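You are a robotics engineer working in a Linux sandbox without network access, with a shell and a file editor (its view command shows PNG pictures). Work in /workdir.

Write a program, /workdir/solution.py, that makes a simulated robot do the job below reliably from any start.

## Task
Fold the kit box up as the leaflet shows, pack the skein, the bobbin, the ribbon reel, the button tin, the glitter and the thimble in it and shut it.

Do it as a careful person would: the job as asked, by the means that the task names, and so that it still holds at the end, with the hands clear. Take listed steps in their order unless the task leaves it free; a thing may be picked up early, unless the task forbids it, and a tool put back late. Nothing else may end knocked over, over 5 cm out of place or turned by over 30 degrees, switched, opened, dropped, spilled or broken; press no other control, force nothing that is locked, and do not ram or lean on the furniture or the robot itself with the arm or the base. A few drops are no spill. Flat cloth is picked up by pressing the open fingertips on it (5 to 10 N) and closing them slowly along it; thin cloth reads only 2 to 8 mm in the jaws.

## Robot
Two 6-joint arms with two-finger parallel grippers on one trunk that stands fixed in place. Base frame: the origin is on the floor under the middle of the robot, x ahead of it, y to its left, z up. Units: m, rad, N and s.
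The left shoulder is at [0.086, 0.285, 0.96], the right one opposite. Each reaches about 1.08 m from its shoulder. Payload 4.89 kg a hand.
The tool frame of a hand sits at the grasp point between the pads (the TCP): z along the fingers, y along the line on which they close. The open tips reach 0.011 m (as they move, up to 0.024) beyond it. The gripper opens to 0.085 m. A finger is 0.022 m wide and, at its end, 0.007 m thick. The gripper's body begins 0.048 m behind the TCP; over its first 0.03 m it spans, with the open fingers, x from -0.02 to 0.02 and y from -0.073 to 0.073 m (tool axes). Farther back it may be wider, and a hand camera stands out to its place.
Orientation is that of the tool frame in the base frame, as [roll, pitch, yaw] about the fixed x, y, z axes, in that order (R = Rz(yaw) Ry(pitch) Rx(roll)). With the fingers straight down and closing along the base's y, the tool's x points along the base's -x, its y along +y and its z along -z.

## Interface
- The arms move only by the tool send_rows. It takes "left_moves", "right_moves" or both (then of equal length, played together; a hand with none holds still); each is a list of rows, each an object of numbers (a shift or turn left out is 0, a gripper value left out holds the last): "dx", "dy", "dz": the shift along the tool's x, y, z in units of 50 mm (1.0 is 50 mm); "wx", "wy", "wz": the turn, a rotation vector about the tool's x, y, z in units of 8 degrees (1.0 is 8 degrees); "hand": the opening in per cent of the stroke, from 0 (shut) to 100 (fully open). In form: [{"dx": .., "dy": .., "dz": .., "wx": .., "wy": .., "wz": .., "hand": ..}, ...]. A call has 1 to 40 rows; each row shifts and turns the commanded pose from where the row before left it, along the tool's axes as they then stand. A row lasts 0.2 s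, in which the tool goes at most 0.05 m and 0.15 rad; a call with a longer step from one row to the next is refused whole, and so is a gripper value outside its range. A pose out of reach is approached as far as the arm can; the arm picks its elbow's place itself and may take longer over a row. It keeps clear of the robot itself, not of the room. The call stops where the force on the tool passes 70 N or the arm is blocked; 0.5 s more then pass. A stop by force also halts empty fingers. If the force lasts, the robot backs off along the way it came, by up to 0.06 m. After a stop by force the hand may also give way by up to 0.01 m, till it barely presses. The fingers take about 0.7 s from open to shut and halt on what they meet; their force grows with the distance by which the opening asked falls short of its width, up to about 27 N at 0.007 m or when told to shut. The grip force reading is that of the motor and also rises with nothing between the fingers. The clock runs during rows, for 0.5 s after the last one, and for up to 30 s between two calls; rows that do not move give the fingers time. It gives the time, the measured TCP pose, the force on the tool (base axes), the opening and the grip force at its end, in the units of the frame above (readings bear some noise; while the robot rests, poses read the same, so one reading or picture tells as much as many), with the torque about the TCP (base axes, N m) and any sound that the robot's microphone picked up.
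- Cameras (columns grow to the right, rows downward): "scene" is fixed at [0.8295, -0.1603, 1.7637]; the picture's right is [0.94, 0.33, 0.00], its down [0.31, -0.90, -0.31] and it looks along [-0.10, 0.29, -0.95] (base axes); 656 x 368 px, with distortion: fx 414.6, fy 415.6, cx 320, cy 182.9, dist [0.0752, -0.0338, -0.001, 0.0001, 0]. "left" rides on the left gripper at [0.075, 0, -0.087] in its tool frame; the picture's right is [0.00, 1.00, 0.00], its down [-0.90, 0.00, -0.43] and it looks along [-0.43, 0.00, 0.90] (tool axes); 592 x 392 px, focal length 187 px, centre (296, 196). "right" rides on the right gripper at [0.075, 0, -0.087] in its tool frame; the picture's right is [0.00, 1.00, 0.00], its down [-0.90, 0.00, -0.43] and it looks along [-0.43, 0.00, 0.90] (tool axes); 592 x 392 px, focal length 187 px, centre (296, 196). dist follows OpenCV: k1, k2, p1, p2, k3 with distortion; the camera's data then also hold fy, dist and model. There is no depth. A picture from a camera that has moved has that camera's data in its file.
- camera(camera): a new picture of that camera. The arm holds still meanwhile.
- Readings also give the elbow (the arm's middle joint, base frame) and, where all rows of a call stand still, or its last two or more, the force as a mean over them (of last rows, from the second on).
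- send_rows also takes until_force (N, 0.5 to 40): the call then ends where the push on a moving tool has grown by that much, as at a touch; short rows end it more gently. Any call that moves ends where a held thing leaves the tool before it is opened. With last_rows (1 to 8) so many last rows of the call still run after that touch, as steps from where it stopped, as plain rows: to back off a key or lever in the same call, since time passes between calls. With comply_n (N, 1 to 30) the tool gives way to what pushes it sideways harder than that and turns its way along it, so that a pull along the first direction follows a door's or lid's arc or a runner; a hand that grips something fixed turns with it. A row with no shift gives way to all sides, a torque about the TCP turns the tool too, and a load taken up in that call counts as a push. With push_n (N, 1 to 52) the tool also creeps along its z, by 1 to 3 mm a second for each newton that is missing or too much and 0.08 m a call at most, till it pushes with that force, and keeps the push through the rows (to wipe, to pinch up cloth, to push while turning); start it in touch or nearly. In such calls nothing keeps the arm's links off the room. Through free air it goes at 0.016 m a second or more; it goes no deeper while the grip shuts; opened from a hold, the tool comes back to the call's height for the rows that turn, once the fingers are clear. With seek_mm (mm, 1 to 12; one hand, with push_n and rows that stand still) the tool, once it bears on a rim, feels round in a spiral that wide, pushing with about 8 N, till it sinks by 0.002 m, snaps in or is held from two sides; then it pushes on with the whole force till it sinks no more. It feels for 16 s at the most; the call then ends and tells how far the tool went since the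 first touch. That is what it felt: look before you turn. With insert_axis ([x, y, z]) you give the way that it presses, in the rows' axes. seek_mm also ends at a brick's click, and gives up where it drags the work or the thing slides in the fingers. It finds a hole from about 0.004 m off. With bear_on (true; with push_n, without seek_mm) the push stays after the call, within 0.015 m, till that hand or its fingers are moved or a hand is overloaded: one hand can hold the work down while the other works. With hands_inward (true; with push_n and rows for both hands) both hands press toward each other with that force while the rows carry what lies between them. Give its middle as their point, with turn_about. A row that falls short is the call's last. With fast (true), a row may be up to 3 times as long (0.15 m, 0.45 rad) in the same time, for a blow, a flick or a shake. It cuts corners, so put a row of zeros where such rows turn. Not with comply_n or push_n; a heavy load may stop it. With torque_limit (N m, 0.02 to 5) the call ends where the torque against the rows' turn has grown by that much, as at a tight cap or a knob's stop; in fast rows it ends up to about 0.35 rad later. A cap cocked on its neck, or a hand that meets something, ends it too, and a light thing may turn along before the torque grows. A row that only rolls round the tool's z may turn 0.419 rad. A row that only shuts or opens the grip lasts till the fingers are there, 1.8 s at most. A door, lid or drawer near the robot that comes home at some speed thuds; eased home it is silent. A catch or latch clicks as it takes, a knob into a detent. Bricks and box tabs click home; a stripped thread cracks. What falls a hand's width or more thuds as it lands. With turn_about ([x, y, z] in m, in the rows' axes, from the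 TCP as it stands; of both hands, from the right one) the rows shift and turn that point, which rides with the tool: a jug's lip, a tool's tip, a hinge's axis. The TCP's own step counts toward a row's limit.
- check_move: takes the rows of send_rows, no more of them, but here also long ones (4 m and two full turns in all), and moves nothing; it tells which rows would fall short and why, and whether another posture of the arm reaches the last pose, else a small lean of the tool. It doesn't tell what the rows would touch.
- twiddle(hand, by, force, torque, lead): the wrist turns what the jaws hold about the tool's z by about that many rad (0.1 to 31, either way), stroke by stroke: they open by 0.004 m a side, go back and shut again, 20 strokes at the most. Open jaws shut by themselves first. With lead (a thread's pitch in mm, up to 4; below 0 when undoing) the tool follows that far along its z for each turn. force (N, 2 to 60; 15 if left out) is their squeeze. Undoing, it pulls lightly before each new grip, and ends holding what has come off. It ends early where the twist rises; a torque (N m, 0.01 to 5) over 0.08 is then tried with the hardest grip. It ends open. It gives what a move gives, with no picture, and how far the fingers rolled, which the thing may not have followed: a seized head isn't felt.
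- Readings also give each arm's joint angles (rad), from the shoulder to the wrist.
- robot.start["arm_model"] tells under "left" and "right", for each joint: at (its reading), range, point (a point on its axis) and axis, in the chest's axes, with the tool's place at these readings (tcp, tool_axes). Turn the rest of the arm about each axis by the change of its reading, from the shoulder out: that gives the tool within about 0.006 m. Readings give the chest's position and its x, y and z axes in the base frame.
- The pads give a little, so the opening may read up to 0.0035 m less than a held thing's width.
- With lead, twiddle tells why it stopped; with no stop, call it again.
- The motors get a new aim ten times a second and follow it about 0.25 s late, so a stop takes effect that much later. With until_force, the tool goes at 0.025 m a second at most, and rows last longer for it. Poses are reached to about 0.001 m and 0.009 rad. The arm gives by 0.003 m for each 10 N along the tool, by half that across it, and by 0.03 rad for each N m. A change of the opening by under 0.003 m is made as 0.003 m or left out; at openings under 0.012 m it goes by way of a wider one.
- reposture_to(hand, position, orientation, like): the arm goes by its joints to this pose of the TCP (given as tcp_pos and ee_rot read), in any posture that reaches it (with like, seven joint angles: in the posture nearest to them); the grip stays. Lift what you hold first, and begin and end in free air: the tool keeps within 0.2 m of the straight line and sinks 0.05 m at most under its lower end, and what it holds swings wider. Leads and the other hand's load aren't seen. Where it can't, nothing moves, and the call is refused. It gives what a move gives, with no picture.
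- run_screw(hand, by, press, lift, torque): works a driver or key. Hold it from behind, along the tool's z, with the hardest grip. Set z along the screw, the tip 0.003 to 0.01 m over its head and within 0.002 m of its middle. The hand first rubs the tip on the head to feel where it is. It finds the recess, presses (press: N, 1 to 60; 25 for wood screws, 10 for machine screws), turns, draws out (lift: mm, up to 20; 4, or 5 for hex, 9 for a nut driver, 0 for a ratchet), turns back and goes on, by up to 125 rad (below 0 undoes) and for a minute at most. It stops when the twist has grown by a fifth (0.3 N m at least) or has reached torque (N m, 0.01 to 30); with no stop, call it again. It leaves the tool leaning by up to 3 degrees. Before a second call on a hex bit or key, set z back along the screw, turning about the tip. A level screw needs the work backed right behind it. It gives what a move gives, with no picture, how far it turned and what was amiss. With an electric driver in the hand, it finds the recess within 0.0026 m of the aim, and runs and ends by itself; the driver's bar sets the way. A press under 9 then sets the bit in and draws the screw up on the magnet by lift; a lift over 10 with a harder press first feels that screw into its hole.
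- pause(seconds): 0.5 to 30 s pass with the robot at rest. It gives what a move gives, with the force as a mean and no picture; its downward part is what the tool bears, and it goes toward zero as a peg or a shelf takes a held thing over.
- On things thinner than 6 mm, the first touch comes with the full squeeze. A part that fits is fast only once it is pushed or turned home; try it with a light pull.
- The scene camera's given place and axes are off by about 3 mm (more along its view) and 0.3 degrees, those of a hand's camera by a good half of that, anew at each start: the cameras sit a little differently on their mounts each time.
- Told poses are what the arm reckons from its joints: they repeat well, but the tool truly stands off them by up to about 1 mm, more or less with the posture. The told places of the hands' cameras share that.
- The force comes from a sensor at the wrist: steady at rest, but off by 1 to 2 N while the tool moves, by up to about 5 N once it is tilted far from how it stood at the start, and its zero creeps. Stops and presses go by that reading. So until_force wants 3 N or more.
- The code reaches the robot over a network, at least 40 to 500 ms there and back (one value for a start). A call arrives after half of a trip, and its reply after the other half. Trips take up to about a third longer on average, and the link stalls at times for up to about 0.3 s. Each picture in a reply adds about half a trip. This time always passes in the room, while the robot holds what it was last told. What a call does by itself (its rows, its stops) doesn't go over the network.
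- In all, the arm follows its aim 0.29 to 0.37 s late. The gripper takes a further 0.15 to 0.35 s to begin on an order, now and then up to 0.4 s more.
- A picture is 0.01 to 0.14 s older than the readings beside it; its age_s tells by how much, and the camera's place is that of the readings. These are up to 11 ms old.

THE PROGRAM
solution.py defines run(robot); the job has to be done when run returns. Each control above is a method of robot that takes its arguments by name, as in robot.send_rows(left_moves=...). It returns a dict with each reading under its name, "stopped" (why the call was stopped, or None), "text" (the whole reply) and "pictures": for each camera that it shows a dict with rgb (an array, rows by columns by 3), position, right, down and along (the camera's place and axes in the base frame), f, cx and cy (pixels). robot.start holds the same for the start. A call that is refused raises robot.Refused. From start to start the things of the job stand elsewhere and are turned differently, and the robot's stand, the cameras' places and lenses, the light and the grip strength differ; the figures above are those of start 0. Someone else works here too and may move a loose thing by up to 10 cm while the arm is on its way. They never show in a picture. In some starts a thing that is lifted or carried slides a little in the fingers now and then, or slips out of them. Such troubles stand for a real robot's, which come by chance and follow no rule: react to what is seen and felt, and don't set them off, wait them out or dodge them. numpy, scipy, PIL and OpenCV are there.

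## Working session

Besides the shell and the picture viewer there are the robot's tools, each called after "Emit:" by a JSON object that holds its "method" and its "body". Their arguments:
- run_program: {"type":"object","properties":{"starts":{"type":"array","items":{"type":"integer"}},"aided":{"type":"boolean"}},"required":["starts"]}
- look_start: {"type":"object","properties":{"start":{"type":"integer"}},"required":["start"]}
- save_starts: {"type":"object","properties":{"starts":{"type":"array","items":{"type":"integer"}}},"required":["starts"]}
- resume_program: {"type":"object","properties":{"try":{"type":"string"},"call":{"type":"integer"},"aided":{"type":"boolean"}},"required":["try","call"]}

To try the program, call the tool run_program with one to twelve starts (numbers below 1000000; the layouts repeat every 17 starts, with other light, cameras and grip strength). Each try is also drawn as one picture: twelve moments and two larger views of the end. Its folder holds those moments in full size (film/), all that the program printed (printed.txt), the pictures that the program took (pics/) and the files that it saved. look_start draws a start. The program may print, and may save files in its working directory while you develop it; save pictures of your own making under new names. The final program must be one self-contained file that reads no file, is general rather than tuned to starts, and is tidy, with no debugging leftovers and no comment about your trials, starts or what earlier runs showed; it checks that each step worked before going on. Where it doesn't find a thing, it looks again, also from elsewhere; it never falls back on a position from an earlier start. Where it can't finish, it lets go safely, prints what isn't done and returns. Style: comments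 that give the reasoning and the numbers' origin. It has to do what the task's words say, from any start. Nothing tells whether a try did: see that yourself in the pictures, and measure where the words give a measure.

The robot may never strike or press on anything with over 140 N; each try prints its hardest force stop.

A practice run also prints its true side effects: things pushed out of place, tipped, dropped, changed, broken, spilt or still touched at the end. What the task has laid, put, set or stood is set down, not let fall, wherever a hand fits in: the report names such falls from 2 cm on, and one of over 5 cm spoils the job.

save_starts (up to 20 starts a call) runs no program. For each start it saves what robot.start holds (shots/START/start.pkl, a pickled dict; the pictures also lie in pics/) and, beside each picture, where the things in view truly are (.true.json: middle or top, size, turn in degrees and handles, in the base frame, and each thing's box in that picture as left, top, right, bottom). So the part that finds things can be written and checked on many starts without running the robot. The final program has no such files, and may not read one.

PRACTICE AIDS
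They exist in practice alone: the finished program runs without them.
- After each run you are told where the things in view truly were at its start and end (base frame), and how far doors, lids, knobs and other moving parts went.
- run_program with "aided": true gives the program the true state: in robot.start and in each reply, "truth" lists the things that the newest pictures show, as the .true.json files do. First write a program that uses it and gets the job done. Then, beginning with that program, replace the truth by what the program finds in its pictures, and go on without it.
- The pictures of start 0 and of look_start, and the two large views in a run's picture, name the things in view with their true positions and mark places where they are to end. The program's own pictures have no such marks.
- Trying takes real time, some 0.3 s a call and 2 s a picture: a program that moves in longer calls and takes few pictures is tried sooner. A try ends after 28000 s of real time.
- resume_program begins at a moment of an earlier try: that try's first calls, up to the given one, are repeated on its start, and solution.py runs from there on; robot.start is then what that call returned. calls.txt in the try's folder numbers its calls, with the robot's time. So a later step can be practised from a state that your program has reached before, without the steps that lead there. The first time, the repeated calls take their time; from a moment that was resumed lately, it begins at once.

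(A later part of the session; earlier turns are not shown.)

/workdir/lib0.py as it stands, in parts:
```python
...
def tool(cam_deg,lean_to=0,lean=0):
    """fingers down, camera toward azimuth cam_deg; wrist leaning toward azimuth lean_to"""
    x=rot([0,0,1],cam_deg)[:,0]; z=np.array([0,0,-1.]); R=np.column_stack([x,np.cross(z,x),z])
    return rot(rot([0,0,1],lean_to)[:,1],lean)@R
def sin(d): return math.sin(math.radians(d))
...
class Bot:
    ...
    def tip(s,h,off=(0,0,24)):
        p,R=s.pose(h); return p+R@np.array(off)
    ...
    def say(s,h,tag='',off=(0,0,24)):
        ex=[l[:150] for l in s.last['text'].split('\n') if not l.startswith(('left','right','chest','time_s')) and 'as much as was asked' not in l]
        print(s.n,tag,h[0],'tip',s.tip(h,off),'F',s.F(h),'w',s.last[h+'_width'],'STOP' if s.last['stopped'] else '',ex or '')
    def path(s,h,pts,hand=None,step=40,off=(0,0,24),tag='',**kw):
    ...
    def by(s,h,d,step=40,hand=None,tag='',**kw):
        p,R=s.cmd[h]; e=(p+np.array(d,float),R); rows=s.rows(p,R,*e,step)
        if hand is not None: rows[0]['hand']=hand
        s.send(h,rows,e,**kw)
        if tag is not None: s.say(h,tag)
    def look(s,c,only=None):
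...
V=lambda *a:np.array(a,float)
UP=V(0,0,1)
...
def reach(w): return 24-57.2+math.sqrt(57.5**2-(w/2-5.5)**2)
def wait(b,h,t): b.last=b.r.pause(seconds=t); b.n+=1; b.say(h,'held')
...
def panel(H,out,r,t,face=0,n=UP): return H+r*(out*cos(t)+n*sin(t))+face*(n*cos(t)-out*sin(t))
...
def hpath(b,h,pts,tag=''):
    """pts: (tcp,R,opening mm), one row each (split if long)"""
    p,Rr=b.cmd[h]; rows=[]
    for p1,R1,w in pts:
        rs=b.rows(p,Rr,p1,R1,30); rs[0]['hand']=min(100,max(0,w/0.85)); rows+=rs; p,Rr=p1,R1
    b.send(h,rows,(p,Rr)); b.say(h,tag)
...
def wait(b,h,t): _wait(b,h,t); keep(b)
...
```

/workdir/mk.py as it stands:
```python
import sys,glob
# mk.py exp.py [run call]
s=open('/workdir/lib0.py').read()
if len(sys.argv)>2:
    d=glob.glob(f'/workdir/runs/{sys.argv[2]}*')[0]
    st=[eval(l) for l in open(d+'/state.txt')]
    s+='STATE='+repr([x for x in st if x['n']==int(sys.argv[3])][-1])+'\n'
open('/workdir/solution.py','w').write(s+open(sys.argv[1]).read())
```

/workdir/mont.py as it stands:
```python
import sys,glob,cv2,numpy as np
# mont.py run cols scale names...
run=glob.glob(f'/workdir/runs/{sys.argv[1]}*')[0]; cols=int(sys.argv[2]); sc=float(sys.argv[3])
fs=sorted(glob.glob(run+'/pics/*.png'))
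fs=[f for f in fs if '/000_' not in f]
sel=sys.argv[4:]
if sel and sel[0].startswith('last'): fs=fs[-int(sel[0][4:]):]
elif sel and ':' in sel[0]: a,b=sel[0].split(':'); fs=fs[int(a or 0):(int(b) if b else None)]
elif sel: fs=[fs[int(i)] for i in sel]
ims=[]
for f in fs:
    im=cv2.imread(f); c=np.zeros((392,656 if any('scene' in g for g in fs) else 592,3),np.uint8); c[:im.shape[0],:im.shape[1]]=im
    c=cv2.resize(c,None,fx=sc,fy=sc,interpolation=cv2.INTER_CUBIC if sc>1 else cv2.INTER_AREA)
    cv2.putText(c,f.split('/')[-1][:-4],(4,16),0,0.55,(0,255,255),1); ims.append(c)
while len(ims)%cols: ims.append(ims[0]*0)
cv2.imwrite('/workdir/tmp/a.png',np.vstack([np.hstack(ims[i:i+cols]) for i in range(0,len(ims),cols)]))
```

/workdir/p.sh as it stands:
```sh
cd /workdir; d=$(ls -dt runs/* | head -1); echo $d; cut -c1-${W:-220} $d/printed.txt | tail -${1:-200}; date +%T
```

Emit:
{"method": "resume_program", "body": {"try": "runs/027_start0", "call": 158, "aided": true}}

```text
start 0: the program ran to its end; ended at 355 s after 42 calls; force stops 1, the hardest at 82 N; side effects: kit box lid is still touched; picture: runs/028_start0/film.png
truly, at the start (base frame, m): kit box middle [0.626, 0.231, 0.741], turned 103.0 degrees; skein middle [1.079, 0.239, 0.756], turned -86.0 degrees; kit box inside top [0.625, 0.231, 0.743], turned 103.0 degrees; bobbin middle [0.88, 0.362, 0.753], turned 143.0 degrees; ribbon reel middle [1.035, 0.065, 0.749], turned 67.0 degrees; button tin middle [0.951, 0.15, 0.75], turned -91.0 degrees; glitter middle [0.825, 0.07, 0.752], turned -24.0 degrees; thimble middle [1.004, 0.141, 0.751], turned 42.0 degrees; leaflet middle [0.735, 0.502, 0.873], turned 2.0 degrees; kit box left back ear middle [0.544, 0.092, 0.741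], turned to 0.0 degrees (shut 90.0, open 0.0); kit box right side middle [0.6, 0.345, 0.741], turned to 0.0 degrees (shut 90.0, open 0.0); kit box left lid wing middle [0.433, 0.077, 0.741], turned to 0.0 degrees (shut 90.0, open 0.0); kit box right front ear middle [0.71, 0.371, 0.741], turned to -0.0 degrees (shut 90.0, open 0.0); kit box right back ear middle [0.491, 0.32, 0.741], turned to 0.0 degrees (shut 90.0, open 0.0); kit box left side middle [0.653, 0.117, 0.741], turned to 0.0 degrees (shut 90.0, open 0.0); kit box front wall middle [0.736, 0.257, 0.741], turned to -0.0 degrees (shut 90.0, open 0.0)
truly, at the end (base frame, m): kit box middle [0.743, 0.109, 0.741], turned 69.0 degrees; skein middle [1.079, 0.239, 0.756], turned -86.0 degrees; kit box inside top [0.742, 0.109, 0.743], turned 69.0 degrees; bobbin middle [0.88, 0.362, 0.753], turned 143.0 degrees; ribbon reel middle [1.035, 0.065, 0.749], turned 67.0 degrees; button tin middle [0.951, 0.15, 0.75], turned -91.0 degrees; glitter middle [0.837, 0.062, 0.752], turned -14.0 degrees; thimble middle [1.004, 0.141, 0.751], turned 42.0 degrees; kit box lid middle [0.642, 0.148, 0.866], turned to 35.6 degrees (shut 90.0, open 0.0); kit box right lid wing middle [0.692, 0.221, 0.868], turned to 91.4 degrees (shut 90.0, open 0.0); kit box lid flap middle [0.666, 0.139, 0.951], turned to 77.5 degrees (shut 90.0, open 0.0); kit box right side middle [0.777, 0.194, 0.767], turned to 89.0 degrees (shut 90.0, open 0.0); kit box right back ear middle [0.69, 0.198, 0.767], turned to 92.1 degrees (shut 90.0, open 0.0); kit box wall top middle [0.821, 0.078, 0.793], turned to 87.2 degrees (shut 90.0, open 0.0); kit box back wall middle [0.65, 0.145, 0.763], turned to 57.9 degrees (shut 90.0, open 0.0); kit box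 left lid wing middle [0.629, 0.059, 0.868], turned to 88.7 degrees (shut 90.0, open 0.0)
truly, parts that move: kit box left back ear turns from 90 (shut) to 0 (open) degrees: 0 at the start, 0 to 90.1 on the way, 90.1 at the end; kit box right side turns from 90 (shut) to 0 (open) degrees: 0 at the start, 0 to 89.1 on the way, 89 at the end; kit box left lid wing turns from 90 (shut) to 0 (open) degrees: 0 at the start, 0 to 88.7 on the way, 88.7 at the end; kit box right front ear turns from 90 (shut) to 0 (open) degrees: -0 at the start, -0 to 89.6 on the way, 89.6 at the end; kit box right back ear turns from 90 (shut) to 0 (open) degrees: 0 at the start, 0 to 95.5 on the way, 92.1 at the end; kit box left side turns from 90 (shut) to 0 (open) degrees: 0 at the start, 0 to 89.1 on the way, 89.1 at the end; kit box front wall turns from 90 (shut) to 0 (open) degrees: -0 at the start, -0 to 89.5 on the way, 89.4 at the end; kit box lid flap turns from 90 (shut) to 0 (open) degrees: 71 at the start, 71 to 135.6 on the way, 77.5 at the end
5.5  70.9] F [-9.4  0.8 18.6] w 0.0  
177  r tip [ 83.4 -10.7  73.1] F [ 3.8  0.3 -0.9] w 0.0  
178   look right BOX [ 17.8 -26.2   1. ] y85.0 t0; back wall=91; lid flap=98; lid=50; right lid wing=91
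179 e7 l tip [-46.8  15.6  70.8] F [-10.2  -0.9  23.3] w 0.0  
179  r tip [ 83.5 -10.8  72.9] F [ 3.9  0.3 -1. ] w 0.0  
180   look right BOX [ 17.8 -26.2   1. ] y85.0 t0; back wall=91; lid flap=98; lid=50; right lid wing=91
181 let go r tip [107.9 -10.6  77.8] F [ 1.3  0.8 -0.1] w 0.0  
182 held l tip [-45.2  16.2  66.9] F [-3.5 -0.2 13. ] w 0.0  
183   look right BOX [ 17.8 -26.2   1. ] y85.0 t0; back wall=91; lid flap=77; lid=59; right lid wing=91
184 e3 l tip [-45.   16.   66.7] F [-5.4  2.7 17.7] w 0.0  
185   look right BOX [ 17.8 -26.2   1. ] y85.0 t0; back wall=91; lid flap=77; lid=59; right lid wing=91
186 e0 l tip [-44.8  16.   66.6] F [-7.8  0.2 22.3] w 0.0  
187   look right BOX [ 17.8 -26.2   1. ] y85.0 t0; back wall=91; lid flap=77; lid=59; right lid wing=91
188 e-3 l tip [-44.5  15.9  66.5] F [-8.3  0.  24.8] w 0.0  
189   look right BOX [ 18.8 -26.2   1. ] y85.0 t0; back wall=91; lid flap=77; lid=59; right lid wing=91
190 slid l tip [12.7 17.2 69.6] F [-2.5  1.4  7.6] w 0.0 STOP ['stops so far: 1, the hardest at 82 N', 'stopped in row 7 (left hand): the force on the tool passed its limit at 82 N (the readings are from after the stop); the commanded pose is now the mea']
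191 held l tip [12.5 16.7 69.4] F [-2.8  1.8  8.4] w 0.0  ['stops so far: 1, the hardest at 82 N']
192   look right BOX [ 74.7 -33.3   1. ] y79.0 t0; back wall=87; lid flap=134; lid=56; right lid wing=91
193 up l tip [12.6 16.2 74.8] F [-1.8  0.3  0.5] w 0.0  ['stops so far: 1, the hardest at 82 N']
194   look right BOX [ 76.7 -34.3   1. ] y79.0 t0; back wall=87; lid flap=116; lid=47; right lid wing=91
195 up l tip [ 12.8  16.7 125.3] F [-1.6  0.   0.1] w 0.0  ['stops so far: 1, the hardest at 82 N']
196   look right BOX [128.7 -58.4   1. ] y69.0 t0; back wall=58; left lid wing=89; lid flap=78; lid=36; right lid wing=91
197 held l tip [ 12.8  16.6 125.1] F [-1.   0.   0.2] w 0.0  ['stops so far: 1, the hardest at 82 N']
198   look right BOX [128.7 -58.4   1. ] y69.0 t0; back wall=58; left lid wing=89; lid flap=78; lid=36; right lid wing=91
199   look left BOX [128.7 -58.4   1. ] y69.0 t0; back wall=58; left lid wing=89; lid flap=78; lid=36; right lid wing=91
200   look scene BOX [128.7 -58.4   1. ] y69.0 t0; back wall=58; left lid wing=89; lid flap=78; lid=36; right lid wing=91
```

```bash
cd /workdir && ./p.sh 100
```

```text
runs/028_start0
159   look right BOX [ 5.9 -0.4  1. ] y90.0 t0; back wall=90; lid flap=71; lid=59; right lid wing=91
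frame [614.2 167.2] 0.08
160 slid l tip [-47.7  15.4  70.5] F [-1.3  0.   3.3] w 0.0  
161 held l tip [-47.8  15.4  70.5] F [-1.5  0.3  3.6] w 0.0  
162   look right BOX [ 16.8 -26.2   1. ] y86.0 t0; back wall=90; lid flap=71; lid=53; right lid wing=91
163 near flap r tip [108.1 -11.1  98.2] F [0.5 0.5 0.9] w 0.0  
164 held r tip [119.  -10.9  95.7] F [0.4 0.6 0.9] w 0.0  
165   look right BOX [ 16.8 -26.2   1. ] y86.0 t0; back wall=90; lid flap=71; lid=52; right lid wing=91
166 f80 r tip [ 85.2 -10.7  79.9] F [ 1.3 -0.1  0.6] w 0.0  
167 held r tip [ 95.9 -10.3  77.4] F [ 1.4 -0.   1. ] w 0.0  
167  l tip [-47.8  15.4  70.7] F [-1.9  0.1  3.9] w 0.0  
168   look right BOX [ 16.8 -26.2   1. ] y86.0 t0; back wall=90; lid flap=79; lid=52; right lid wing=91
169 f92 r tip [ 78.9 -10.5  77.6] F [1.8 1.2 1.1] w 0.0  
170 held r tip [ 89.5 -10.4  74.7] F [1.8 0.8 1.2] w 0.0  
170  l tip [-47.9  15.4  71. ] F [-2.1  0.   4.9] w 0.0  
171   look right BOX [ 16.8 -26.2   1. ] y86.0 t0; back wall=90; lid flap=89; lid=51; right lid wing=91
172 f104 r tip [ 72.9 -10.9  76.1] F [2.4 0.5 1.3] w 0.0  
173 held r tip [ 83.6 -10.5  73.5] F [2.4 0.3 1.3] w 0.0  
173  l tip [-48.2  15.1  71.5] F [-3.   0.2  5.7] w 0.0  
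174   look right BOX [ 16.8 -26.2   1. ] y86.0 t0; back wall=90; lid flap=97; lid=50; right lid wing=91
175 e15 l tip [-47.8  15.2  71.1] F [-5.1 -0.5 12.9] w 0.0  
175  r tip [ 83.5 -10.5  73.3] F [3.  0.4 0.2] w 0.0  
176   look right BOX [ 16.8 -26.2   1. ] y86.0 t0; back wall=90; lid flap=97; lid=50; right lid wing=91
177 e11 l tip [-47.2  15.5  70.9] F [-9.4  0.8 18.6] w 0.0  
177  r tip [ 83.4 -10.7  73.1] F [ 3.8  0.3 -0.9] w 0.0  
178   look right BOX [ 17.8 -26.2   1. ] y85.0 t0; back wall=91; lid flap=98; lid=50; right lid wing=91
179 e7 l tip [-46.8  15.6  70.8] F [-10.2  -0.9  23.3] w 0.0  
179  r tip [ 83.5 -10.8  72.9] F [ 3.9  0.3 -1. ] w 0.0  
180   look right BOX [ 17.8 -26.2   1. ] y85.0 t0; back wall=91; lid flap=98; lid=50; right lid wing=91
181 let go r tip [107.9 -10.6  77.8] F [ 1.3  0.8 -0.1] w 0.0  
182 held l tip [-45.2  16.2  66.9] F [-3.5 -0.2 13. ] w 0.0  
183   look right BOX [ 17.8 -26.2   1. ] y85.0 t0; back wall=91; lid flap=77; lid=59; right lid wing=91
184 e3 l tip [-45.   16.   66.7] F [-5.4  2.7 17.7] w 0.0  
185   look right BOX [ 17.8 -26.2   1. ] y85.0 t0; back wall=91; lid flap=77; lid=59; right lid wing=91
186 e0 l tip [-44.8  16.   66.6] F [-7.8  0.2 22.3] w 0.0  
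187   look right BOX [ 17.8 -26.2   1. ] y85.0 t0; back wall=91; lid flap=77; lid=59; right lid wing=91
188 e-3 l tip [-44.5  15.9  66.5] F [-8.3  0.  24.8] w 0.0  
189   look right BOX [ 18.8 -26.2   1. ] y85.0 t0; back wall=91; lid flap=77; lid=59; right lid wing=91
190 slid l tip [12.7 17.2 69.6] F [-2.5  1.4  7.6] w 0.0 STOP ['stops so far: 1, the hardest at 82 N', 'stopped in row 7 (left hand): the force on the tool passed its limit at 82 N (the readings are from after the stop);
191 held l tip [12.5 16.7 69.4] F [-2.8  1.8  8.4] w 0.0  ['stops so far: 1, the hardest at 82 N']
192   look right BOX [ 74.7 -33.3   1. ] y79.0 t0; back wall=87; lid flap=134; lid=56; right lid wing=91
193 up l tip [12.6 16.2 74.8] F [-1.8  0.3  0.5] w 0.0  ['stops so far: 1, the hardest at 82 N']
194   look right BOX [ 76.7 -34.3   1. ] y79.0 t0; back wall=87; lid flap=116; lid=47; right lid wing=91
195 up l tip [ 12.8  16.7 125.3] F [-1.6  0.   0.1] w 0.0  ['stops so far: 1, the hardest at 82 N']
196   look right BOX [128.7 -58.4   1. ] y69.0 t0; back wall=58; left lid wing=89; lid flap=78; lid=36; right lid wing=91
197 held l tip [ 12.8  16.6 125.1] F [-1.   0.   0.2] w 0.0  ['stops so far: 1, the hardest at 82 N']
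198   look right BOX [128.7 -58.4   1. ] y69.0 t0; back wall=58; left lid wing=89; lid flap=78; lid=36; right lid wing=91
199   look left BOX [128.7 -58.4   1. ] y69.0 t0; back wall=58; left lid wing=89; lid flap=78; lid=36; right lid wing=91
200   look scene BOX [128.7 -58.4   1. ] y69.0 t0; back wall=58; left lid wing=89; lid flap=78; lid=36; right lid wing=91
00:04:57
```

```bash
cd /workdir && cat >> lib0.py <<'EOF'
def shut2(b,X,Y,vx=0,vy=-5,a=55):
    Rt=tool(90); off=V(0,7*np.sign(Rt[0,1]),24); Hb=V(-86.5,vx,1.5); Hl=V(-86.5,vx,53); m=V(-1,0,0)
    def lid(a,e,lean=15): return (panel(Hl,-m,a,e,1.5),tool(90,180,lean))
    def eps():
        t=b.tip(X,off)-Hl; return math.degrees(math.atan2(t[2],t[0])-math.asin(1.5/math.hypot(t[0],t[2])))
    b.path(X,[(V(-310,vx,220),Rt),V(-310,vx,75)]+[panel(Hb,m,216,p)-UP*22 for p in range(30,91,6)]+[lid(140,84,3),lid(140,76,7),lid(135,66,11),lid(110,55),lid(80,46),lid(a,39)],off=off,hand=0,step=20,tag='e39'); b.look(Y)
    Ry=tool(0,-30,14); offy=V(-11,0,24)
    b.path(Y,[V(100,-35,70),V(150,-60,90),(V(150,vy,75),Ry)],tag='free'); b.look(Y)
    b.path(X,[lid(a,e,12) for e in (34,29,24,18)],off=off,step=6,tag='e19'); print(eps()); b.look(Y)
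    b.path(Y,[V(112,vy,63),V(90,vy,63),V(73.5,vy,61)],off=offy,step=8,tag='pushed'); b.say(X,'',off); print(eps()); b.look(Y)
    for e in (13,8,4):
        b.path(X,[lid(a,e,10)],off=off,step=3,tag=f'e{e}'); print(eps()); b.say(Y,'',offy); b.look(Y)
        if eps()<11: break
    b.by(Y,[30,0,5],tag='let go'); b.say(X,'',off); b.look(Y)
    for e in (2,-3,-6):
        b.path(X,[lid(a,e,8)],off=off,step=3,tag=f'e{e}'); print(eps()); b.look(Y)
        if eps()<0.5: break
    wait(b,X,4)
    b.by(X,[0,0,20],step=4,tag='up'); b.look(Y)
    b.by(X,[0,0,50],step=20,tag='up'); b.look(Y); wait(b,X,10); b.look(Y); b.look(X)
EOF
cat > e.py <<'EOF'
def run(robot):
    b=Bot(robot); b.only=('wing','flap','lid','back wall')
    shut2(b,L,R)
    b.look('scene')
EOF
python3 mk.py e.py 027 152
```

```text
(no output)
```

Emit:
{"method": "resume_program", "body": {"try": "runs/027_start0", "call": 152, "aided": true}}

```text
start 0: the program ran to its end; ended at 339 s after 28 calls; force stops 0; side effects: kit box lid is still touched; picture: runs/029_start0/film.png
truly, at the start (base frame, m): kit box middle [0.626, 0.231, 0.741], turned 103.0 degrees; skein middle [1.079, 0.239, 0.756], turned -86.0 degrees; kit box inside top [0.625, 0.231, 0.743], turned 103.0 degrees; bobbin middle [0.88, 0.362, 0.753], turned 143.0 degrees; ribbon reel middle [1.035, 0.065, 0.749], turned 67.0 degrees; button tin middle [0.951, 0.15, 0.75], turned -91.0 degrees; glitter middle [0.825, 0.07, 0.752], turned -24.0 degrees; thimble middle [1.004, 0.141, 0.751], turned 42.0 degrees; leaflet middle [0.735, 0.502, 0.873], turned 2.0 degrees; kit box left back ear middle [0.544, 0.092, 0.741], turned to 0.0 degrees (shut 90.0, open 0.0); kit box right side middle [0.6, 0.345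, 0.741], turned to 0.0 degrees (shut 90.0, open 0.0); kit box left lid wing middle [0.433, 0.077, 0.741], turned to 0.0 degrees (shut 90.0, open 0.0); kit box right front ear middle [0.71, 0.371, 0.741], turned to -0.0 degrees (shut 90.0, open 0.0); kit box right back ear middle [0.491, 0.32, 0.741], turned to 0.0 degrees (shut 90.0, open 0.0); kit box left side middle [0.653, 0.117, 0.741], turned to 0.0 degrees (shut 90.0, open 0.0); kit box front wall middle [0.736, 0.257, 0.741], turned to -0.0 degrees (shut 90.0, open 0.0)
truly, at the end (base frame, m): kit box middle [0.756, 0.174, 0.741], turned 92.0 degrees; skein middle [1.079, 0.239, 0.756], turned -86.0 degrees; kit box inside top [0.755, 0.174, 0.743], turned 92.0 degrees; bobbin middle [0.88, 0.362, 0.753], turned 143.0 degrees; ribbon reel middle [1.035, 0.065, 0.749], turned 67.0 degrees; button tin middle [0.951, 0.15, 0.75], turned -91.0 degrees; glitter middle [0.827, 0.068, 0.752], turned -26.0 degrees; thimble middle [1.004, 0.141, 0.751], turned 42.0 degrees; kit box lid middle [0.628, 0.169, 0.865], turned to 23.6 degrees (shut 90.0, open 0.0); kit box left back ear middle [0.676, 0.108, 0.767], turned to 90.0 degrees (shut 90.0, open 0.0); kit box lid flap middle [0.633, 0.169, 0.955], turned to 71.2 degrees (shut 90.0, open 0.0); kit box back wall middle [0.656, 0.17, 0.763], turned to 56.7 degrees (shut 90.0, open 0.0); kit box left side middle [0.76, 0.083, 0.767], turned to 89.1 degrees (shut 90.0, open 0.0); kit box right back ear middle [0.672, 0.234, 0.767], turned to 91.5 degrees (shut 90.0, open 0.0); kit box left lid wing middle [0.651, 0.083, 0.871], turned to 88.7 degrees (shut 90.0, open 0.0); kit box wall top middle [0.84, 0.178, 0.793], turned to 87.3 degrees (shut 90.0, open 0.0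)
truly, parts that move: kit box left back ear turns from 90 (shut) to 0 (open) degrees: 0 at the start, 0 to 90.1 on the way, 90 at the end; kit box right side turns from 90 (shut) to 0 (open) degrees: 0 at the start, 0 to 89.1 on the way, 89.1 at the end; kit box left lid wing turns from 90 (shut) to 0 (open) degrees: 0 at the start, 0 to 88.7 on the way, 88.7 at the end; kit box right front ear turns from 90 (shut) to 0 (open) degrees: -0 at the start, -0 to 89.8 on the way, 89.8 at the end; kit box right back ear turns from 90 (shut) to 0 (open) degrees: 0 at the start, 0 to 91.8 on the way, 91.5 at the end; kit box left side turns from 90 (shut) to 0 (open) degrees: 0 at the start, 0 to 89.1 on the way, 89.1 at the end; kit box front wall turns from 90 (shut) to 0 (open) degrees: -0 at the start, -0 to 89.6 on the way, 89.4 at the end; kit box lid flap turns from 90 (shut) to 0 (open) degrees: 71 at the start, 71 to 71.7 on the way, 71.2 at the end
 look right BOX [1.9 0.8 1. ] y93.0 t0; back wall=90; left lid wing=89; lid flap=71; lid=46; right lid wing=91
156 free r tip [149.3 -12.4  76.7] F [0.9 0.3 0.7] w 0.0  
157   look right BOX [8.  1.5 1. ] y92.0 t0; back wall=90; left lid wing=89; lid=41; right lid wing=91
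158 e19 l tip [-33.9   0.1  71.6] F [-1.9  0.2  1.6] w 0.0  
17.923752377099706
159   look right BOX [65.   0.8  1. ] y93.0 t0; back wall=77; left lid wing=89; lid=30
160 pushed r tip [ 73.4 -10.4  60.3] F [0.3 0.3 0.2] w 0.0  
160  l tip [-34.    0.1  71.7] F [-1.7 -0.3  1.1] w 0.0  
18.053116599745564
161   look right BOX [116.   -0.6   1. ] y92.0 t0; back wall=63; left lid wing=89; lid=25; right lid wing=91
162 e13 l tip [-32.6   0.9  67. ] F [-0.9  0.3  0.9] w 0.0  
13.005373015111559
162  r tip [ 73.4 -10.3  60.4] F [0.6 0.4 0.3] w 0.0  
163   look right BOX [120.1   0.2   1. ] y92.0 t0; back wall=63; left lid wing=89; lid=25; right lid wing=91
164 e8 l tip [-31.8  -0.2  62. ] F [-0.8  0.5  1. ] w 0.0  
7.771333591440429
164  r tip [ 73.4 -10.3  60.3] F [0.3 0.5 0.4] w 0.0  
165   look right BOX [125.  -0.   2.] y92.0 t0; back wall=62; left lid wing=89; lid=25; right lid wing=91
166 let go r tip [113.9 -11.4  64. ] F [0.2 0.3 0.9] w 0.0  
166  l tip [-31.8  -0.3  62.1] F [-0.8  0.4  0.8] w 0.0  
167   look right BOX [128.   -0.1   1. ] y92.0 t0; back wall=61; left lid wing=89; lid=24
168 e2 l tip [-31.2   0.6  56.5] F [-1.  -0.3  1. ] w 0.0  
2.0989009722546164
169   look right BOX [134.1   0.6   1. ] y92.0 t0; back wall=60; left lid wing=89; lid=24
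170 e-3 l tip [-31.2   0.3  51.3] F [-0.8 -0.1  1.2] w 0.0  
-3.29775521156702
171   look right BOX [138.1   0.4   1. ] y92.0 t0; back wall=59; left lid wing=89; lid=24
172 held l tip [-38.2   0.3  50.3] F [-0.9  0.4  1. ] w 0.0  
173 up l tip [-37.1   0.8  71.1] F [-1.1  0.1 -0.1] w 0.0  
174   look right BOX [146.1   0.    1. ] y92.0 t0; back wall=58; left lid wing=89; lid=23; right lid wing=91
175 up l tip [-37.7   0.7 121.1] F [-0.5  0.2 -0.1] w 0.0  
176   look right BOX [148.1  -0.1   1. ] y92.0 t0; back wall=57; left lid wing=89; lid flap=71; lid=24; right lid wing=91
177 held l tip [-37.8   0.7 120.9] F [-0.8  0.2  0.3] w 0.0  
178   look right BOX [148.1  -0.1   1. ] y92.0 t0; back wall=57; left lid wing=89; lid flap=71; lid=24
179   look left BOX [148.1  -0.1   1. ] y92.0 t0; back wall=57; left lid wing=89; lid flap=71; lid=24
180   look scene BOX [148.1  -0.1   1. ] y92.0 t0; back wall=57; left lid wing=89; lid flap=71; lid=24
```

```bash
cd /workdir && ./p.sh 100
```

```text
runs/029_start0
154 e39 l tip [-44.8   0.8  90.3] F [-1.7  0.5  3.1] w 0.0  
155   look right BOX [1.9 0.8 1. ] y93.0 t0; back wall=90; left lid wing=89; lid flap=71; lid=46; right lid wing=91
156 free r tip [149.3 -12.4  76.7] F [0.9 0.3 0.7] w 0.0  
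157   look right BOX [8.  1.5 1. ] y92.0 t0; back wall=90; left lid wing=89; lid=41; right lid wing=91
158 e19 l tip [-33.9   0.1  71.6] F [-1.9  0.2  1.6] w 0.0  
17.923752377099706
159   look right BOX [65.   0.8  1. ] y93.0 t0; back wall=77; left lid wing=89; lid=30
160 pushed r tip [ 73.4 -10.4  60.3] F [0.3 0.3 0.2] w 0.0  
160  l tip [-34.    0.1  71.7] F [-1.7 -0.3  1.1] w 0.0  
18.053116599745564
161   look right BOX [116.   -0.6   1. ] y92.0 t0; back wall=63; left lid wing=89; lid=25; right lid wing=91
162 e13 l tip [-32.6   0.9  67. ] F [-0.9  0.3  0.9] w 0.0  
13.005373015111559
162  r tip [ 73.4 -10.3  60.4] F [0.6 0.4 0.3] w 0.0  
163   look right BOX [120.1   0.2   1. ] y92.0 t0; back wall=63; left lid wing=89; lid=25; right lid wing=91
164 e8 l tip [-31.8  -0.2  62. ] F [-0.8  0.5  1. ] w 0.0  
7.771333591440429
164  r tip [ 73.4 -10.3  60.3] F [0.3 0.5 0.4] w 0.0  
165   look right BOX [125.  -0.   2.] y92.0 t0; back wall=62; left lid wing=89; lid=25; right lid wing=91
166 let go r tip [113.9 -11.4  64. ] F [0.2 0.3 0.9] w 0.0  
166  l tip [-31.8  -0.3  62.1] F [-0.8  0.4  0.8] w 0.0  
167   look right BOX [128.   -0.1   1. ] y92.0 t0; back wall=61; left lid wing=89; lid=24
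168 e2 l tip [-31.2   0.6  56.5] F [-1.  -0.3  1. ] w 0.0  
2.0989009722546164
169   look right BOX [134.1   0.6   1. ] y92.0 t0; back wall=60; left lid wing=89; lid=24
170 e-3 l tip [-31.2   0.3  51.3] F [-0.8 -0.1  1.2] w 0.0  
-3.29775521156702
171   look right BOX [138.1   0.4   1. ] y92.0 t0; back wall=59; left lid wing=89; lid=24
172 held l tip [-38.2   0.3  50.3] F [-0.9  0.4  1. ] w 0.0  
173 up l tip [-37.1   0.8  71.1] F [-1.1  0.1 -0.1] w 0.0  
174   look right BOX [146.1   0.    1. ] y92.0 t0; back wall=58; left lid wing=89; lid=23; right lid wing=91
175 up l tip [-37.7   0.7 121.1] F [-0.5  0.2 -0.1] w 0.0  
176   look right BOX [148.1  -0.1   1. ] y92.0 t0; back wall=57; left lid wing=89; lid flap=71; lid=24; right lid wing=91
177 held l tip [-37.8   0.7 120.9] F [-0.8  0.2  0.3] w 0.0  
178   look right BOX [148.1  -0.1   1. ] y92.0 t0; back wall=57; left lid wing=89; lid flap=71; lid=24
179   look left BOX [148.1  -0.1   1. ] y92.0 t0; back wall=57; left lid wing=89; lid flap=71; lid=24
180   look scene BOX [148.1  -0.1   1. ] y92.0 t0; back wall=57; left lid wing=89; lid flap=71; lid=24
00:08:12
```

```bash
cd /workdir && cat >> lib0.py <<'EOF'
def shut3(b,X,Y,vx=50,vy=-25,f0=71):
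    Rt=tool(90); off=V(0,7*np.sign(Rt[0,1]),24); Hb=V(-86.5,vx,1.5); Hl=V(-86.5,vx,53); m=V(-1,0,0)
    def lid(a,e,lean=0): return (panel(Hl,-m,a,e,1.5+11*sin(lean)),tool(90,90,lean))
    b.path(X,[(V(-310,vx,220),Rt),V(-310,vx,75)]+[panel(Hb,m,216,p)-UP*22 for p in range(30,91,6)]+[lid(140,e,(90-e)*0.4) for e in (84,76,66,56,48,41)],off=off,hand=0,step=20,tag='e41'); b.look(Y)
    b.path(Y,[V(100,-35,70),V(150,-70,110),(V(130,vy-40,170),tool(-90))],tag='free'); b.look(Y)
    b.path(X,[lid(140,e,22) for e in (35,29)],off=off,step=8,tag='e29'); b.look(Y)
    Hy=V(-86.5,vy,53)
    def strad(U,D,lift=0):
        d=D-U; w=np.linalg.norm(d); Rr=tool(-90,0,math.degrees(math.atan2(-d[2],d[0])))
        return ((U+D)/2-Rr[:,2]*reach(w)+UP*lift,Rr,w)
    def at(e,f,r=23,p=42,lift=0):
        K=panel(Hy,-m,163,e); return strad(panel(Hy,-m,163-p,e,1.5),panel(K,-m,r,e-f,1.5),lift)
    hpath(b,Y,[at(28,f0,lift=45),at(28,f0,lift=45),at(28,f0,lift=25),at(28,f0,lift=10),at(28,f0),at(25,f0+3),at(22,f0+7)],'on corner'); b.look(Y)
    Rb=tool(180,180,8)
    b.path(X,[(lid(140,29,22)[0]+V(-10,10,25),tool(90,90,22)),(V(-60,vx+30,130),tool(135,120,15)),(V(-125,vy,90),Rb)],tag='behind')
    b.path(X,[V(-112,vy,38),V(-104,vy,38),V(-97,vy,38)],off=(0,0,reach(70)),hand=82,step=10,tag='backstop'); b.look(Y)
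    for grp in (((20,84),(19,92)),((18,98),(18,104)),((15,104),(12,104)),((9,104,20),)):
        hpath(b,Y,[at(*g) for g in grp],f'tuck{grp[-1]}'); b.say(X); b.look(Y)
    for e,D in ((6,V(84,vy,60)),(3,V(90,vy,59)),(0,V(94,vy,58)),(-1.5,V(94,vy,57))):
        hpath(b,Y,[strad(panel(Hy,-m,121,e,1.5),D)],f'e{e}'); b.say(X); b.look(Y)
    wait(b,Y,5)
    b.by(Y,[0,0,10],step=3,tag='up'); b.look(Y)
    b.by(Y,[0,0,50],tag='up'); b.look(Y)
    b.by(X,[-25,0,0],step=5,tag='away'); b.by(X,[-20,0,60],tag=None); b.look(X); b.look(Y); wait(b,Y,15); b.look(Y); b.look(X)
EOF
cat > e.py <<'EOF'
def run(robot):
    b=Bot(robot); b.only=('wing','flap','lid','back wall')
    shut3(b,L,R)
    b.look('scene')
EOF
python3 mk.py e.py 027 152
```

```text
(no output)
```

Emit:
{"method": "resume_program", "body": {"try": "runs/027_start0", "call": 152, "aided": true}}

```text
start 0: the program ran to its end; ended at 362 s after 41 calls; force stops 0; side effects: none; picture: runs/030_start0/film.png
truly, at the start (base frame, m): kit box middle [0.626, 0.231, 0.741], turned 103.0 degrees; skein middle [1.079, 0.239, 0.756], turned -86.0 degrees; kit box inside top [0.625, 0.231, 0.743], turned 103.0 degrees; bobbin middle [0.88, 0.362, 0.753], turned 143.0 degrees; ribbon reel middle [1.035, 0.065, 0.749], turned 67.0 degrees; button tin middle [0.951, 0.15, 0.75], turned -91.0 degrees; glitter middle [0.825, 0.07, 0.752], turned -24.0 degrees; thimble middle [1.004, 0.141, 0.751], turned 42.0 degrees; leaflet middle [0.735, 0.502, 0.873], turned 2.0 degrees; kit box left back ear middle [0.544, 0.092, 0.741], turned to 0.0 degrees (shut 90.0, open 0.0); kit box right side middle [0.6, 0.345, 0.741], turned to 0.0 degrees (shut 90.0, open 0.0); kit box left lid wing middle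 [0.433, 0.077, 0.741], turned to 0.0 degrees (shut 90.0, open 0.0); kit box right front ear middle [0.71, 0.371, 0.741], turned to -0.0 degrees (shut 90.0, open 0.0); kit box right back ear middle [0.491, 0.32, 0.741], turned to 0.0 degrees (shut 90.0, open 0.0); kit box left side middle [0.653, 0.117, 0.741], turned to 0.0 degrees (shut 90.0, open 0.0); kit box front wall middle [0.736, 0.257, 0.741], turned to -0.0 degrees (shut 90.0, open 0.0)
truly, at the end (base frame, m): kit box middle [0.618, 0.169, 0.741], turned 90.0 degrees; skein middle [1.079, 0.239, 0.756], turned -86.0 degrees; bobbin middle [0.88, 0.362, 0.753], turned 143.0 degrees; ribbon reel middle [1.035, 0.065, 0.749], turned 67.0 degrees; button tin middle [0.951, 0.15, 0.75], turned -91.0 degrees; glitter middle [0.825, 0.07, 0.752], turned -24.0 degrees; thimble middle [1.004, 0.141, 0.751], turned 42.0 degrees; kit box wall top middle [0.702, 0.169, 0.793], turned to 87.3 degrees (shut 90.0, open 0.0); kit box lid middle [0.611, 0.169, 0.791], turned to 93.3 degrees (shut 90.0, open 0.0); kit box lid flap middle [0.693, 0.169, 0.769], turned to 86.5 degrees (shut 90.0, open 0.0); kit box inner wall middle [0.698, 0.169, 0.768], turned to 91.9 degrees (shut 90.0, open 0.0); kit box front wall middle [0.705, 0.169, 0.767], turned to 89.4 degrees (shut 90.0, open 0.0); kit box back wall middle [0.531, 0.17, 0.767], turned to 87.6 degrees (shut 90.0, open 0.0); kit box left back ear middle [0.535, 0.106, 0.767], turned to 89.6 degrees (shut 90.0, open 0.0); kit box left lid wing middle [0.614, 0.082, 0.771], turned to 88.7 degrees (shut 90.0, open 0.0); kit box left side middle [0.618, 0.078, 0.767], turned to 89.4 degrees (shut 90.0, open 0.0)
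truly, parts that move: kit box left back ear turns from 90 (shut) to 0 (open) degrees: 0 at the start, 0 to 90.1 on the way, 89.6 at the end; kit box right side turns from 90 (shut) to 0 (open) degrees: 0 at the start, 0 to 89.1 on the way, 89.1 at the end; kit box left lid wing turns from 90 (shut) to 0 (open) degrees: 0 at the start, 0 to 88.7 on the way, 88.7 at the end; kit box right front ear turns from 90 (shut) to 0 (open) degrees: -0 at the start, -0 to 89.6 on the way, 89.6 at the end; kit box right back ear turns from 90 (shut) to 0 (open) degrees: 0 at the start, 0 to 91.8 on the way, 89.6 at the end; kit box left side turns from 90 (shut) to 0 (open) degrees: 0 at the start, 0 to 89.4 on the way, 89.4 at the end; kit box front wall turns from 90 (shut) to 0 (open) degrees: -0 at the start, -0 to 89.5 on the way, 89.4 at the end; kit box lid flap turns from 90 (shut) to 0 (open) degrees: 71 at the start, 71 to 111.5 on the way, 86.5 at the end
.07  
166   look right BOX [6.  1.6 1. ] y89.0 t0; back wall=90; left lid wing=89; lid flap=97; lid=70
167 tuck(18, 104) r tip [ 50.6 -25.6  85. ] F [3.1 0.7 1.5] w 0.0452  
167  l tip [-96.  -24.9  30.5] F [-4.2 -0.3  0.6] w 0.07  
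168   look right BOX [6.  1.6 1. ] y89.0 t0; back wall=89; left lid wing=89; lid flap=108; lid=72
169 tuck(12, 104) r tip [ 52.8 -24.7  70.8] F [2.3 0.5 1.5] w 0.0452  
169  l tip [-95.8 -24.9  30.5] F [-3.6 -0.4  0.8] w 0.07  
170   look right BOX [7.  2.6 1. ] y89.0 t0; back wall=88; lid flap=108; lid=78
171 tuck(9, 104, 20) r tip [ 53.3 -25.3  65. ] F [2.2 0.6 1.5] w 0.0444  
171  l tip [-95.7 -24.9  30.5] F [-3.6 -0.5 -0.2] w 0.07  
172   look right BOX [7.  1.6 1. ] y89.0 t0; back wall=88; lid flap=112; lid=82
173 e6 r tip [ 59.3 -25.   61.1] F [ 0.3 -0.4  1.1] w 0.0512  
173  l tip [-95.3 -24.7  30.4] F [-0.8  0.2  0. ] w 0.07  
174   look right BOX [9.  1.5 1. ] y90.0 t0; back wall=87; lid flap=91; lid=86
175 e3 r tip [ 62.1 -25.4  55.9] F [ 0.2 -0.2  1.1] w 0.0564  
175  l tip [-95.4 -24.8  30.3] F [-0.9  0.6  0.2] w 0.07  
176   look right BOX [10.   1.4  1. ] y90.0 t0; back wall=87; lid flap=90; lid=89
177 e0 r tip [ 65.  -24.9  51.9] F [ 0.8 -0.1  2.2] w 0.0596  
177  l tip [-95.3 -24.7  30.3] F [-0.9 -0.2  0.2] w 0.07  
178   look right BOX [10.   1.4  1. ] y90.0 t0; back wall=88; lid flap=88; lid=92
179 e-1.5 r tip [ 65.1 -25.   50.4] F [ 0.7 -1.1  2.2] w 0.0592  
179  l tip [-95.4 -24.7  30.3] F [-1.1 -0.2  0.3] w 0.07  
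180   look right BOX [10.   1.4  1. ] y90.0 t0; back wall=88; lid flap=87; lid=93
181 held r tip [ 65.1 -25.   50. ] F [ 0.6 -0.9  1.7] w 0.0596  
182 up r tip [ 65.  -24.9  59.5] F [ 0.1 -0.3  0.3] w 0.0592  
183   look right BOX [10.   1.4  1. ] y90.0 t0; back wall=88; lid flap=86; lid=93
184 up r tip [ 64.7 -24.9 109.4] F [ 0.7 -0.8  0.3] w 0.0592  
185   look right BOX [10.   1.4  1. ] y90.0 t0; back wall=88; lid flap=86; lid=93
186 away l tip [-120.6  -24.7   30.7] F [-0.4 -0.4  0.9] w 0.07  
188   look left BOX [10.   1.4  1. ] y90.0 t0; back wall=88; left lid wing=89; lid flap=86; lid=93
189   look right BOX [10.   1.4  1. ] y90.0 t0; back wall=88; lid flap=86; lid=93
190 held r tip [ 64.5 -24.8 109.2] F [ 0.5 -0.7  0.4] w 0.0592  
191   look right BOX [10.   1.4  1. ] y90.0 t0; back wall=88; lid flap=86; lid=93
192   look left BOX [10.   1.4  1. ] y90.0 t0; back wall=88; lid flap=86; lid=93
193   look scene BOX [10.   1.4  1. ] y90.0 t0; back wall=88; left lid wing=89; lid flap=86; lid=93
```

```bash
cd /workdir && ./p.sh 100
```

```text
runs/030_start0
154 e41 l tip [ 16.   50.4 150. ] F [-2.  -0.7  1.8] w 0.0  
155   look right BOX [0.9 0.9 2. ] y93.0 t0; left lid wing=89; lid flap=72; lid=46; right lid wing=91
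156 free r tip [130.7 -65.5 170.5] F [ 0.2 -0.5  0.3] w 0.0  
157   look right BOX [8.  1.5 1. ] y90.0 t0; left lid wing=89; lid flap=72; lid=44; right lid wing=91
158 e29 l tip [ 34.1  50.5 126.3] F [-1.6 -0.4  2.6] w 0.0  
159   look right BOX [10.   1.4  1. ] y89.0 t0; lid flap=72; lid=56; right lid wing=91
160 on corner r tip [ 51.9 -24.8  94.8] F [ 0.5 -0.1  1.5] w 0.0536  
161   look right BOX [2.  2.8 1. ] y89.0 t0; left lid wing=89; lid flap=77; lid=67; right lid wing=91
162 behind l tip [-124.2  -24.6   89.9] F [-0.8  0.7  0.5] w 0.0  
163 backstop l tip [-96.5 -24.9  38.3] F [-3.1  0.4  1.4] w 0.07  
164   look right BOX [6.  2.6 1. ] y89.0 t0; back wall=90; left lid wing=89; lid flap=87; lid=66
165 tuck(19, 92) r tip [ 52.5 -25.3  87. ] F [2.4 0.8 2.1] w 0.05  
165  l tip [-95.7 -25.   30.5] F [-2.8 -0.3  0.3] w 0.07  
166   look right BOX [6.  1.6 1. ] y89.0 t0; back wall=90; left lid wing=89; lid flap=97; lid=70
167 tuck(18, 104) r tip [ 50.6 -25.6  85. ] F [3.1 0.7 1.5] w 0.0452  
167  l tip [-96.  -24.9  30.5] F [-4.2 -0.3  0.6] w 0.07  
168   look right BOX [6.  1.6 1. ] y89.0 t0; back wall=89; left lid wing=89; lid flap=108; lid=72
169 tuck(12, 104) r tip [ 52.8 -24.7  70.8] F [2.3 0.5 1.5] w 0.0452  
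169  l tip [-95.8 -24.9  30.5] F [-3.6 -0.4  0.8] w 0.07  
170   look right BOX [7.  2.6 1. ] y89.0 t0; back wall=88; lid flap=108; lid=78
171 tuck(9, 104, 20) r tip [ 53.3 -25.3  65. ] F [2.2 0.6 1.5] w 0.0444  
171  l tip [-95.7 -24.9  30.5] F [-3.6 -0.5 -0.2] w 0.07  
172   look right BOX [7.  1.6 1. ] y89.0 t0; back wall=88; lid flap=112; lid=82
173 e6 r tip [ 59.3 -25.   61.1] F [ 0.3 -0.4  1.1] w 0.0512  
173  l tip [-95.3 -24.7  30.4] F [-0.8  0.2  0. ] w 0.07  
174   look right BOX [9.  1.5 1. ] y90.0 t0; back wall=87; lid flap=91; lid=86
175 e3 r tip [ 62.1 -25.4  55.9] F [ 0.2 -0.2  1.1] w 0.0564  
175  l tip [-95.4 -24.8  30.3] F [-0.9  0.6  0.2] w 0.07  
176   look right BOX [10.   1.4  1. ] y90.0 t0; back wall=87; lid flap=90; lid=89
177 e0 r tip [ 65.  -24.9  51.9] F [ 0.8 -0.1  2.2] w 0.0596  
177  l tip [-95.3 -24.7  30.3] F [-0.9 -0.2  0.2] w 0.07  
178   look right BOX [10.   1.4  1. ] y90.0 t0; back wall=88; lid flap=88; lid=92
179 e-1.5 r tip [ 65.1 -25.   50.4] F [ 0.7 -1.1  2.2] w 0.0592  
179  l tip [-95.4 -24.7  30.3] F [-1.1 -0.2  0.3] w 0.07  
180   look right BOX [10.   1.4  1. ] y90.0 t0; back wall=88; lid flap=87; lid=93
181 held r tip [ 65.1 -25.   50. ] F [ 0.6 -0.9  1.7] w 0.0596  
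182 up r tip [ 65.  -24.9  59.5] F [ 0.1 -0.3  0.3] w 0.0592  
183   look right BOX [10.   1.4  1. ] y90.0 t0; back wall=88; lid flap=86; lid=93
184 up r tip [ 64.7 -24.9 109.4] F [ 0.7 -0.8  0.3] w 0.0592  
185   look right BOX [10.   1.4  1. ] y90.0 t0; back wall=88; lid flap=86; lid=93
186 away l tip [-120.6  -24.7   30.7] F [-0.4 -0.4  0.9] w 0.07  
188   look left BOX [10.   1.4  1. ] y90.0 t0; back wall=88; left lid wing=89; lid flap=86; lid=93
189   look right BOX [10.   1.4  1. ] y90.0 t0; back wall=88; lid flap=86; lid=93
190 held r tip [ 64.5 -24.8 109.2] F [ 0.5 -0.7  0.4] w 0.0592  
191   look right BOX [10.   1.4  1. ] y90.0 t0; back wall=88; lid flap=86; lid=93
192   look left BOX [10.   1.4  1. ] y90.0 t0; back wall=88; lid flap=86; lid=93
193   look scene BOX [10.   1.4  1. ] y90.0 t0; back wall=88; left lid wing=89; lid flap=86; lid=93
00:13:02
```

```bash
cd /workdir && python3 mont.py 030 3 0.9 2 3 4 6 8 11 15 16 19
```

```text
(no output)
```

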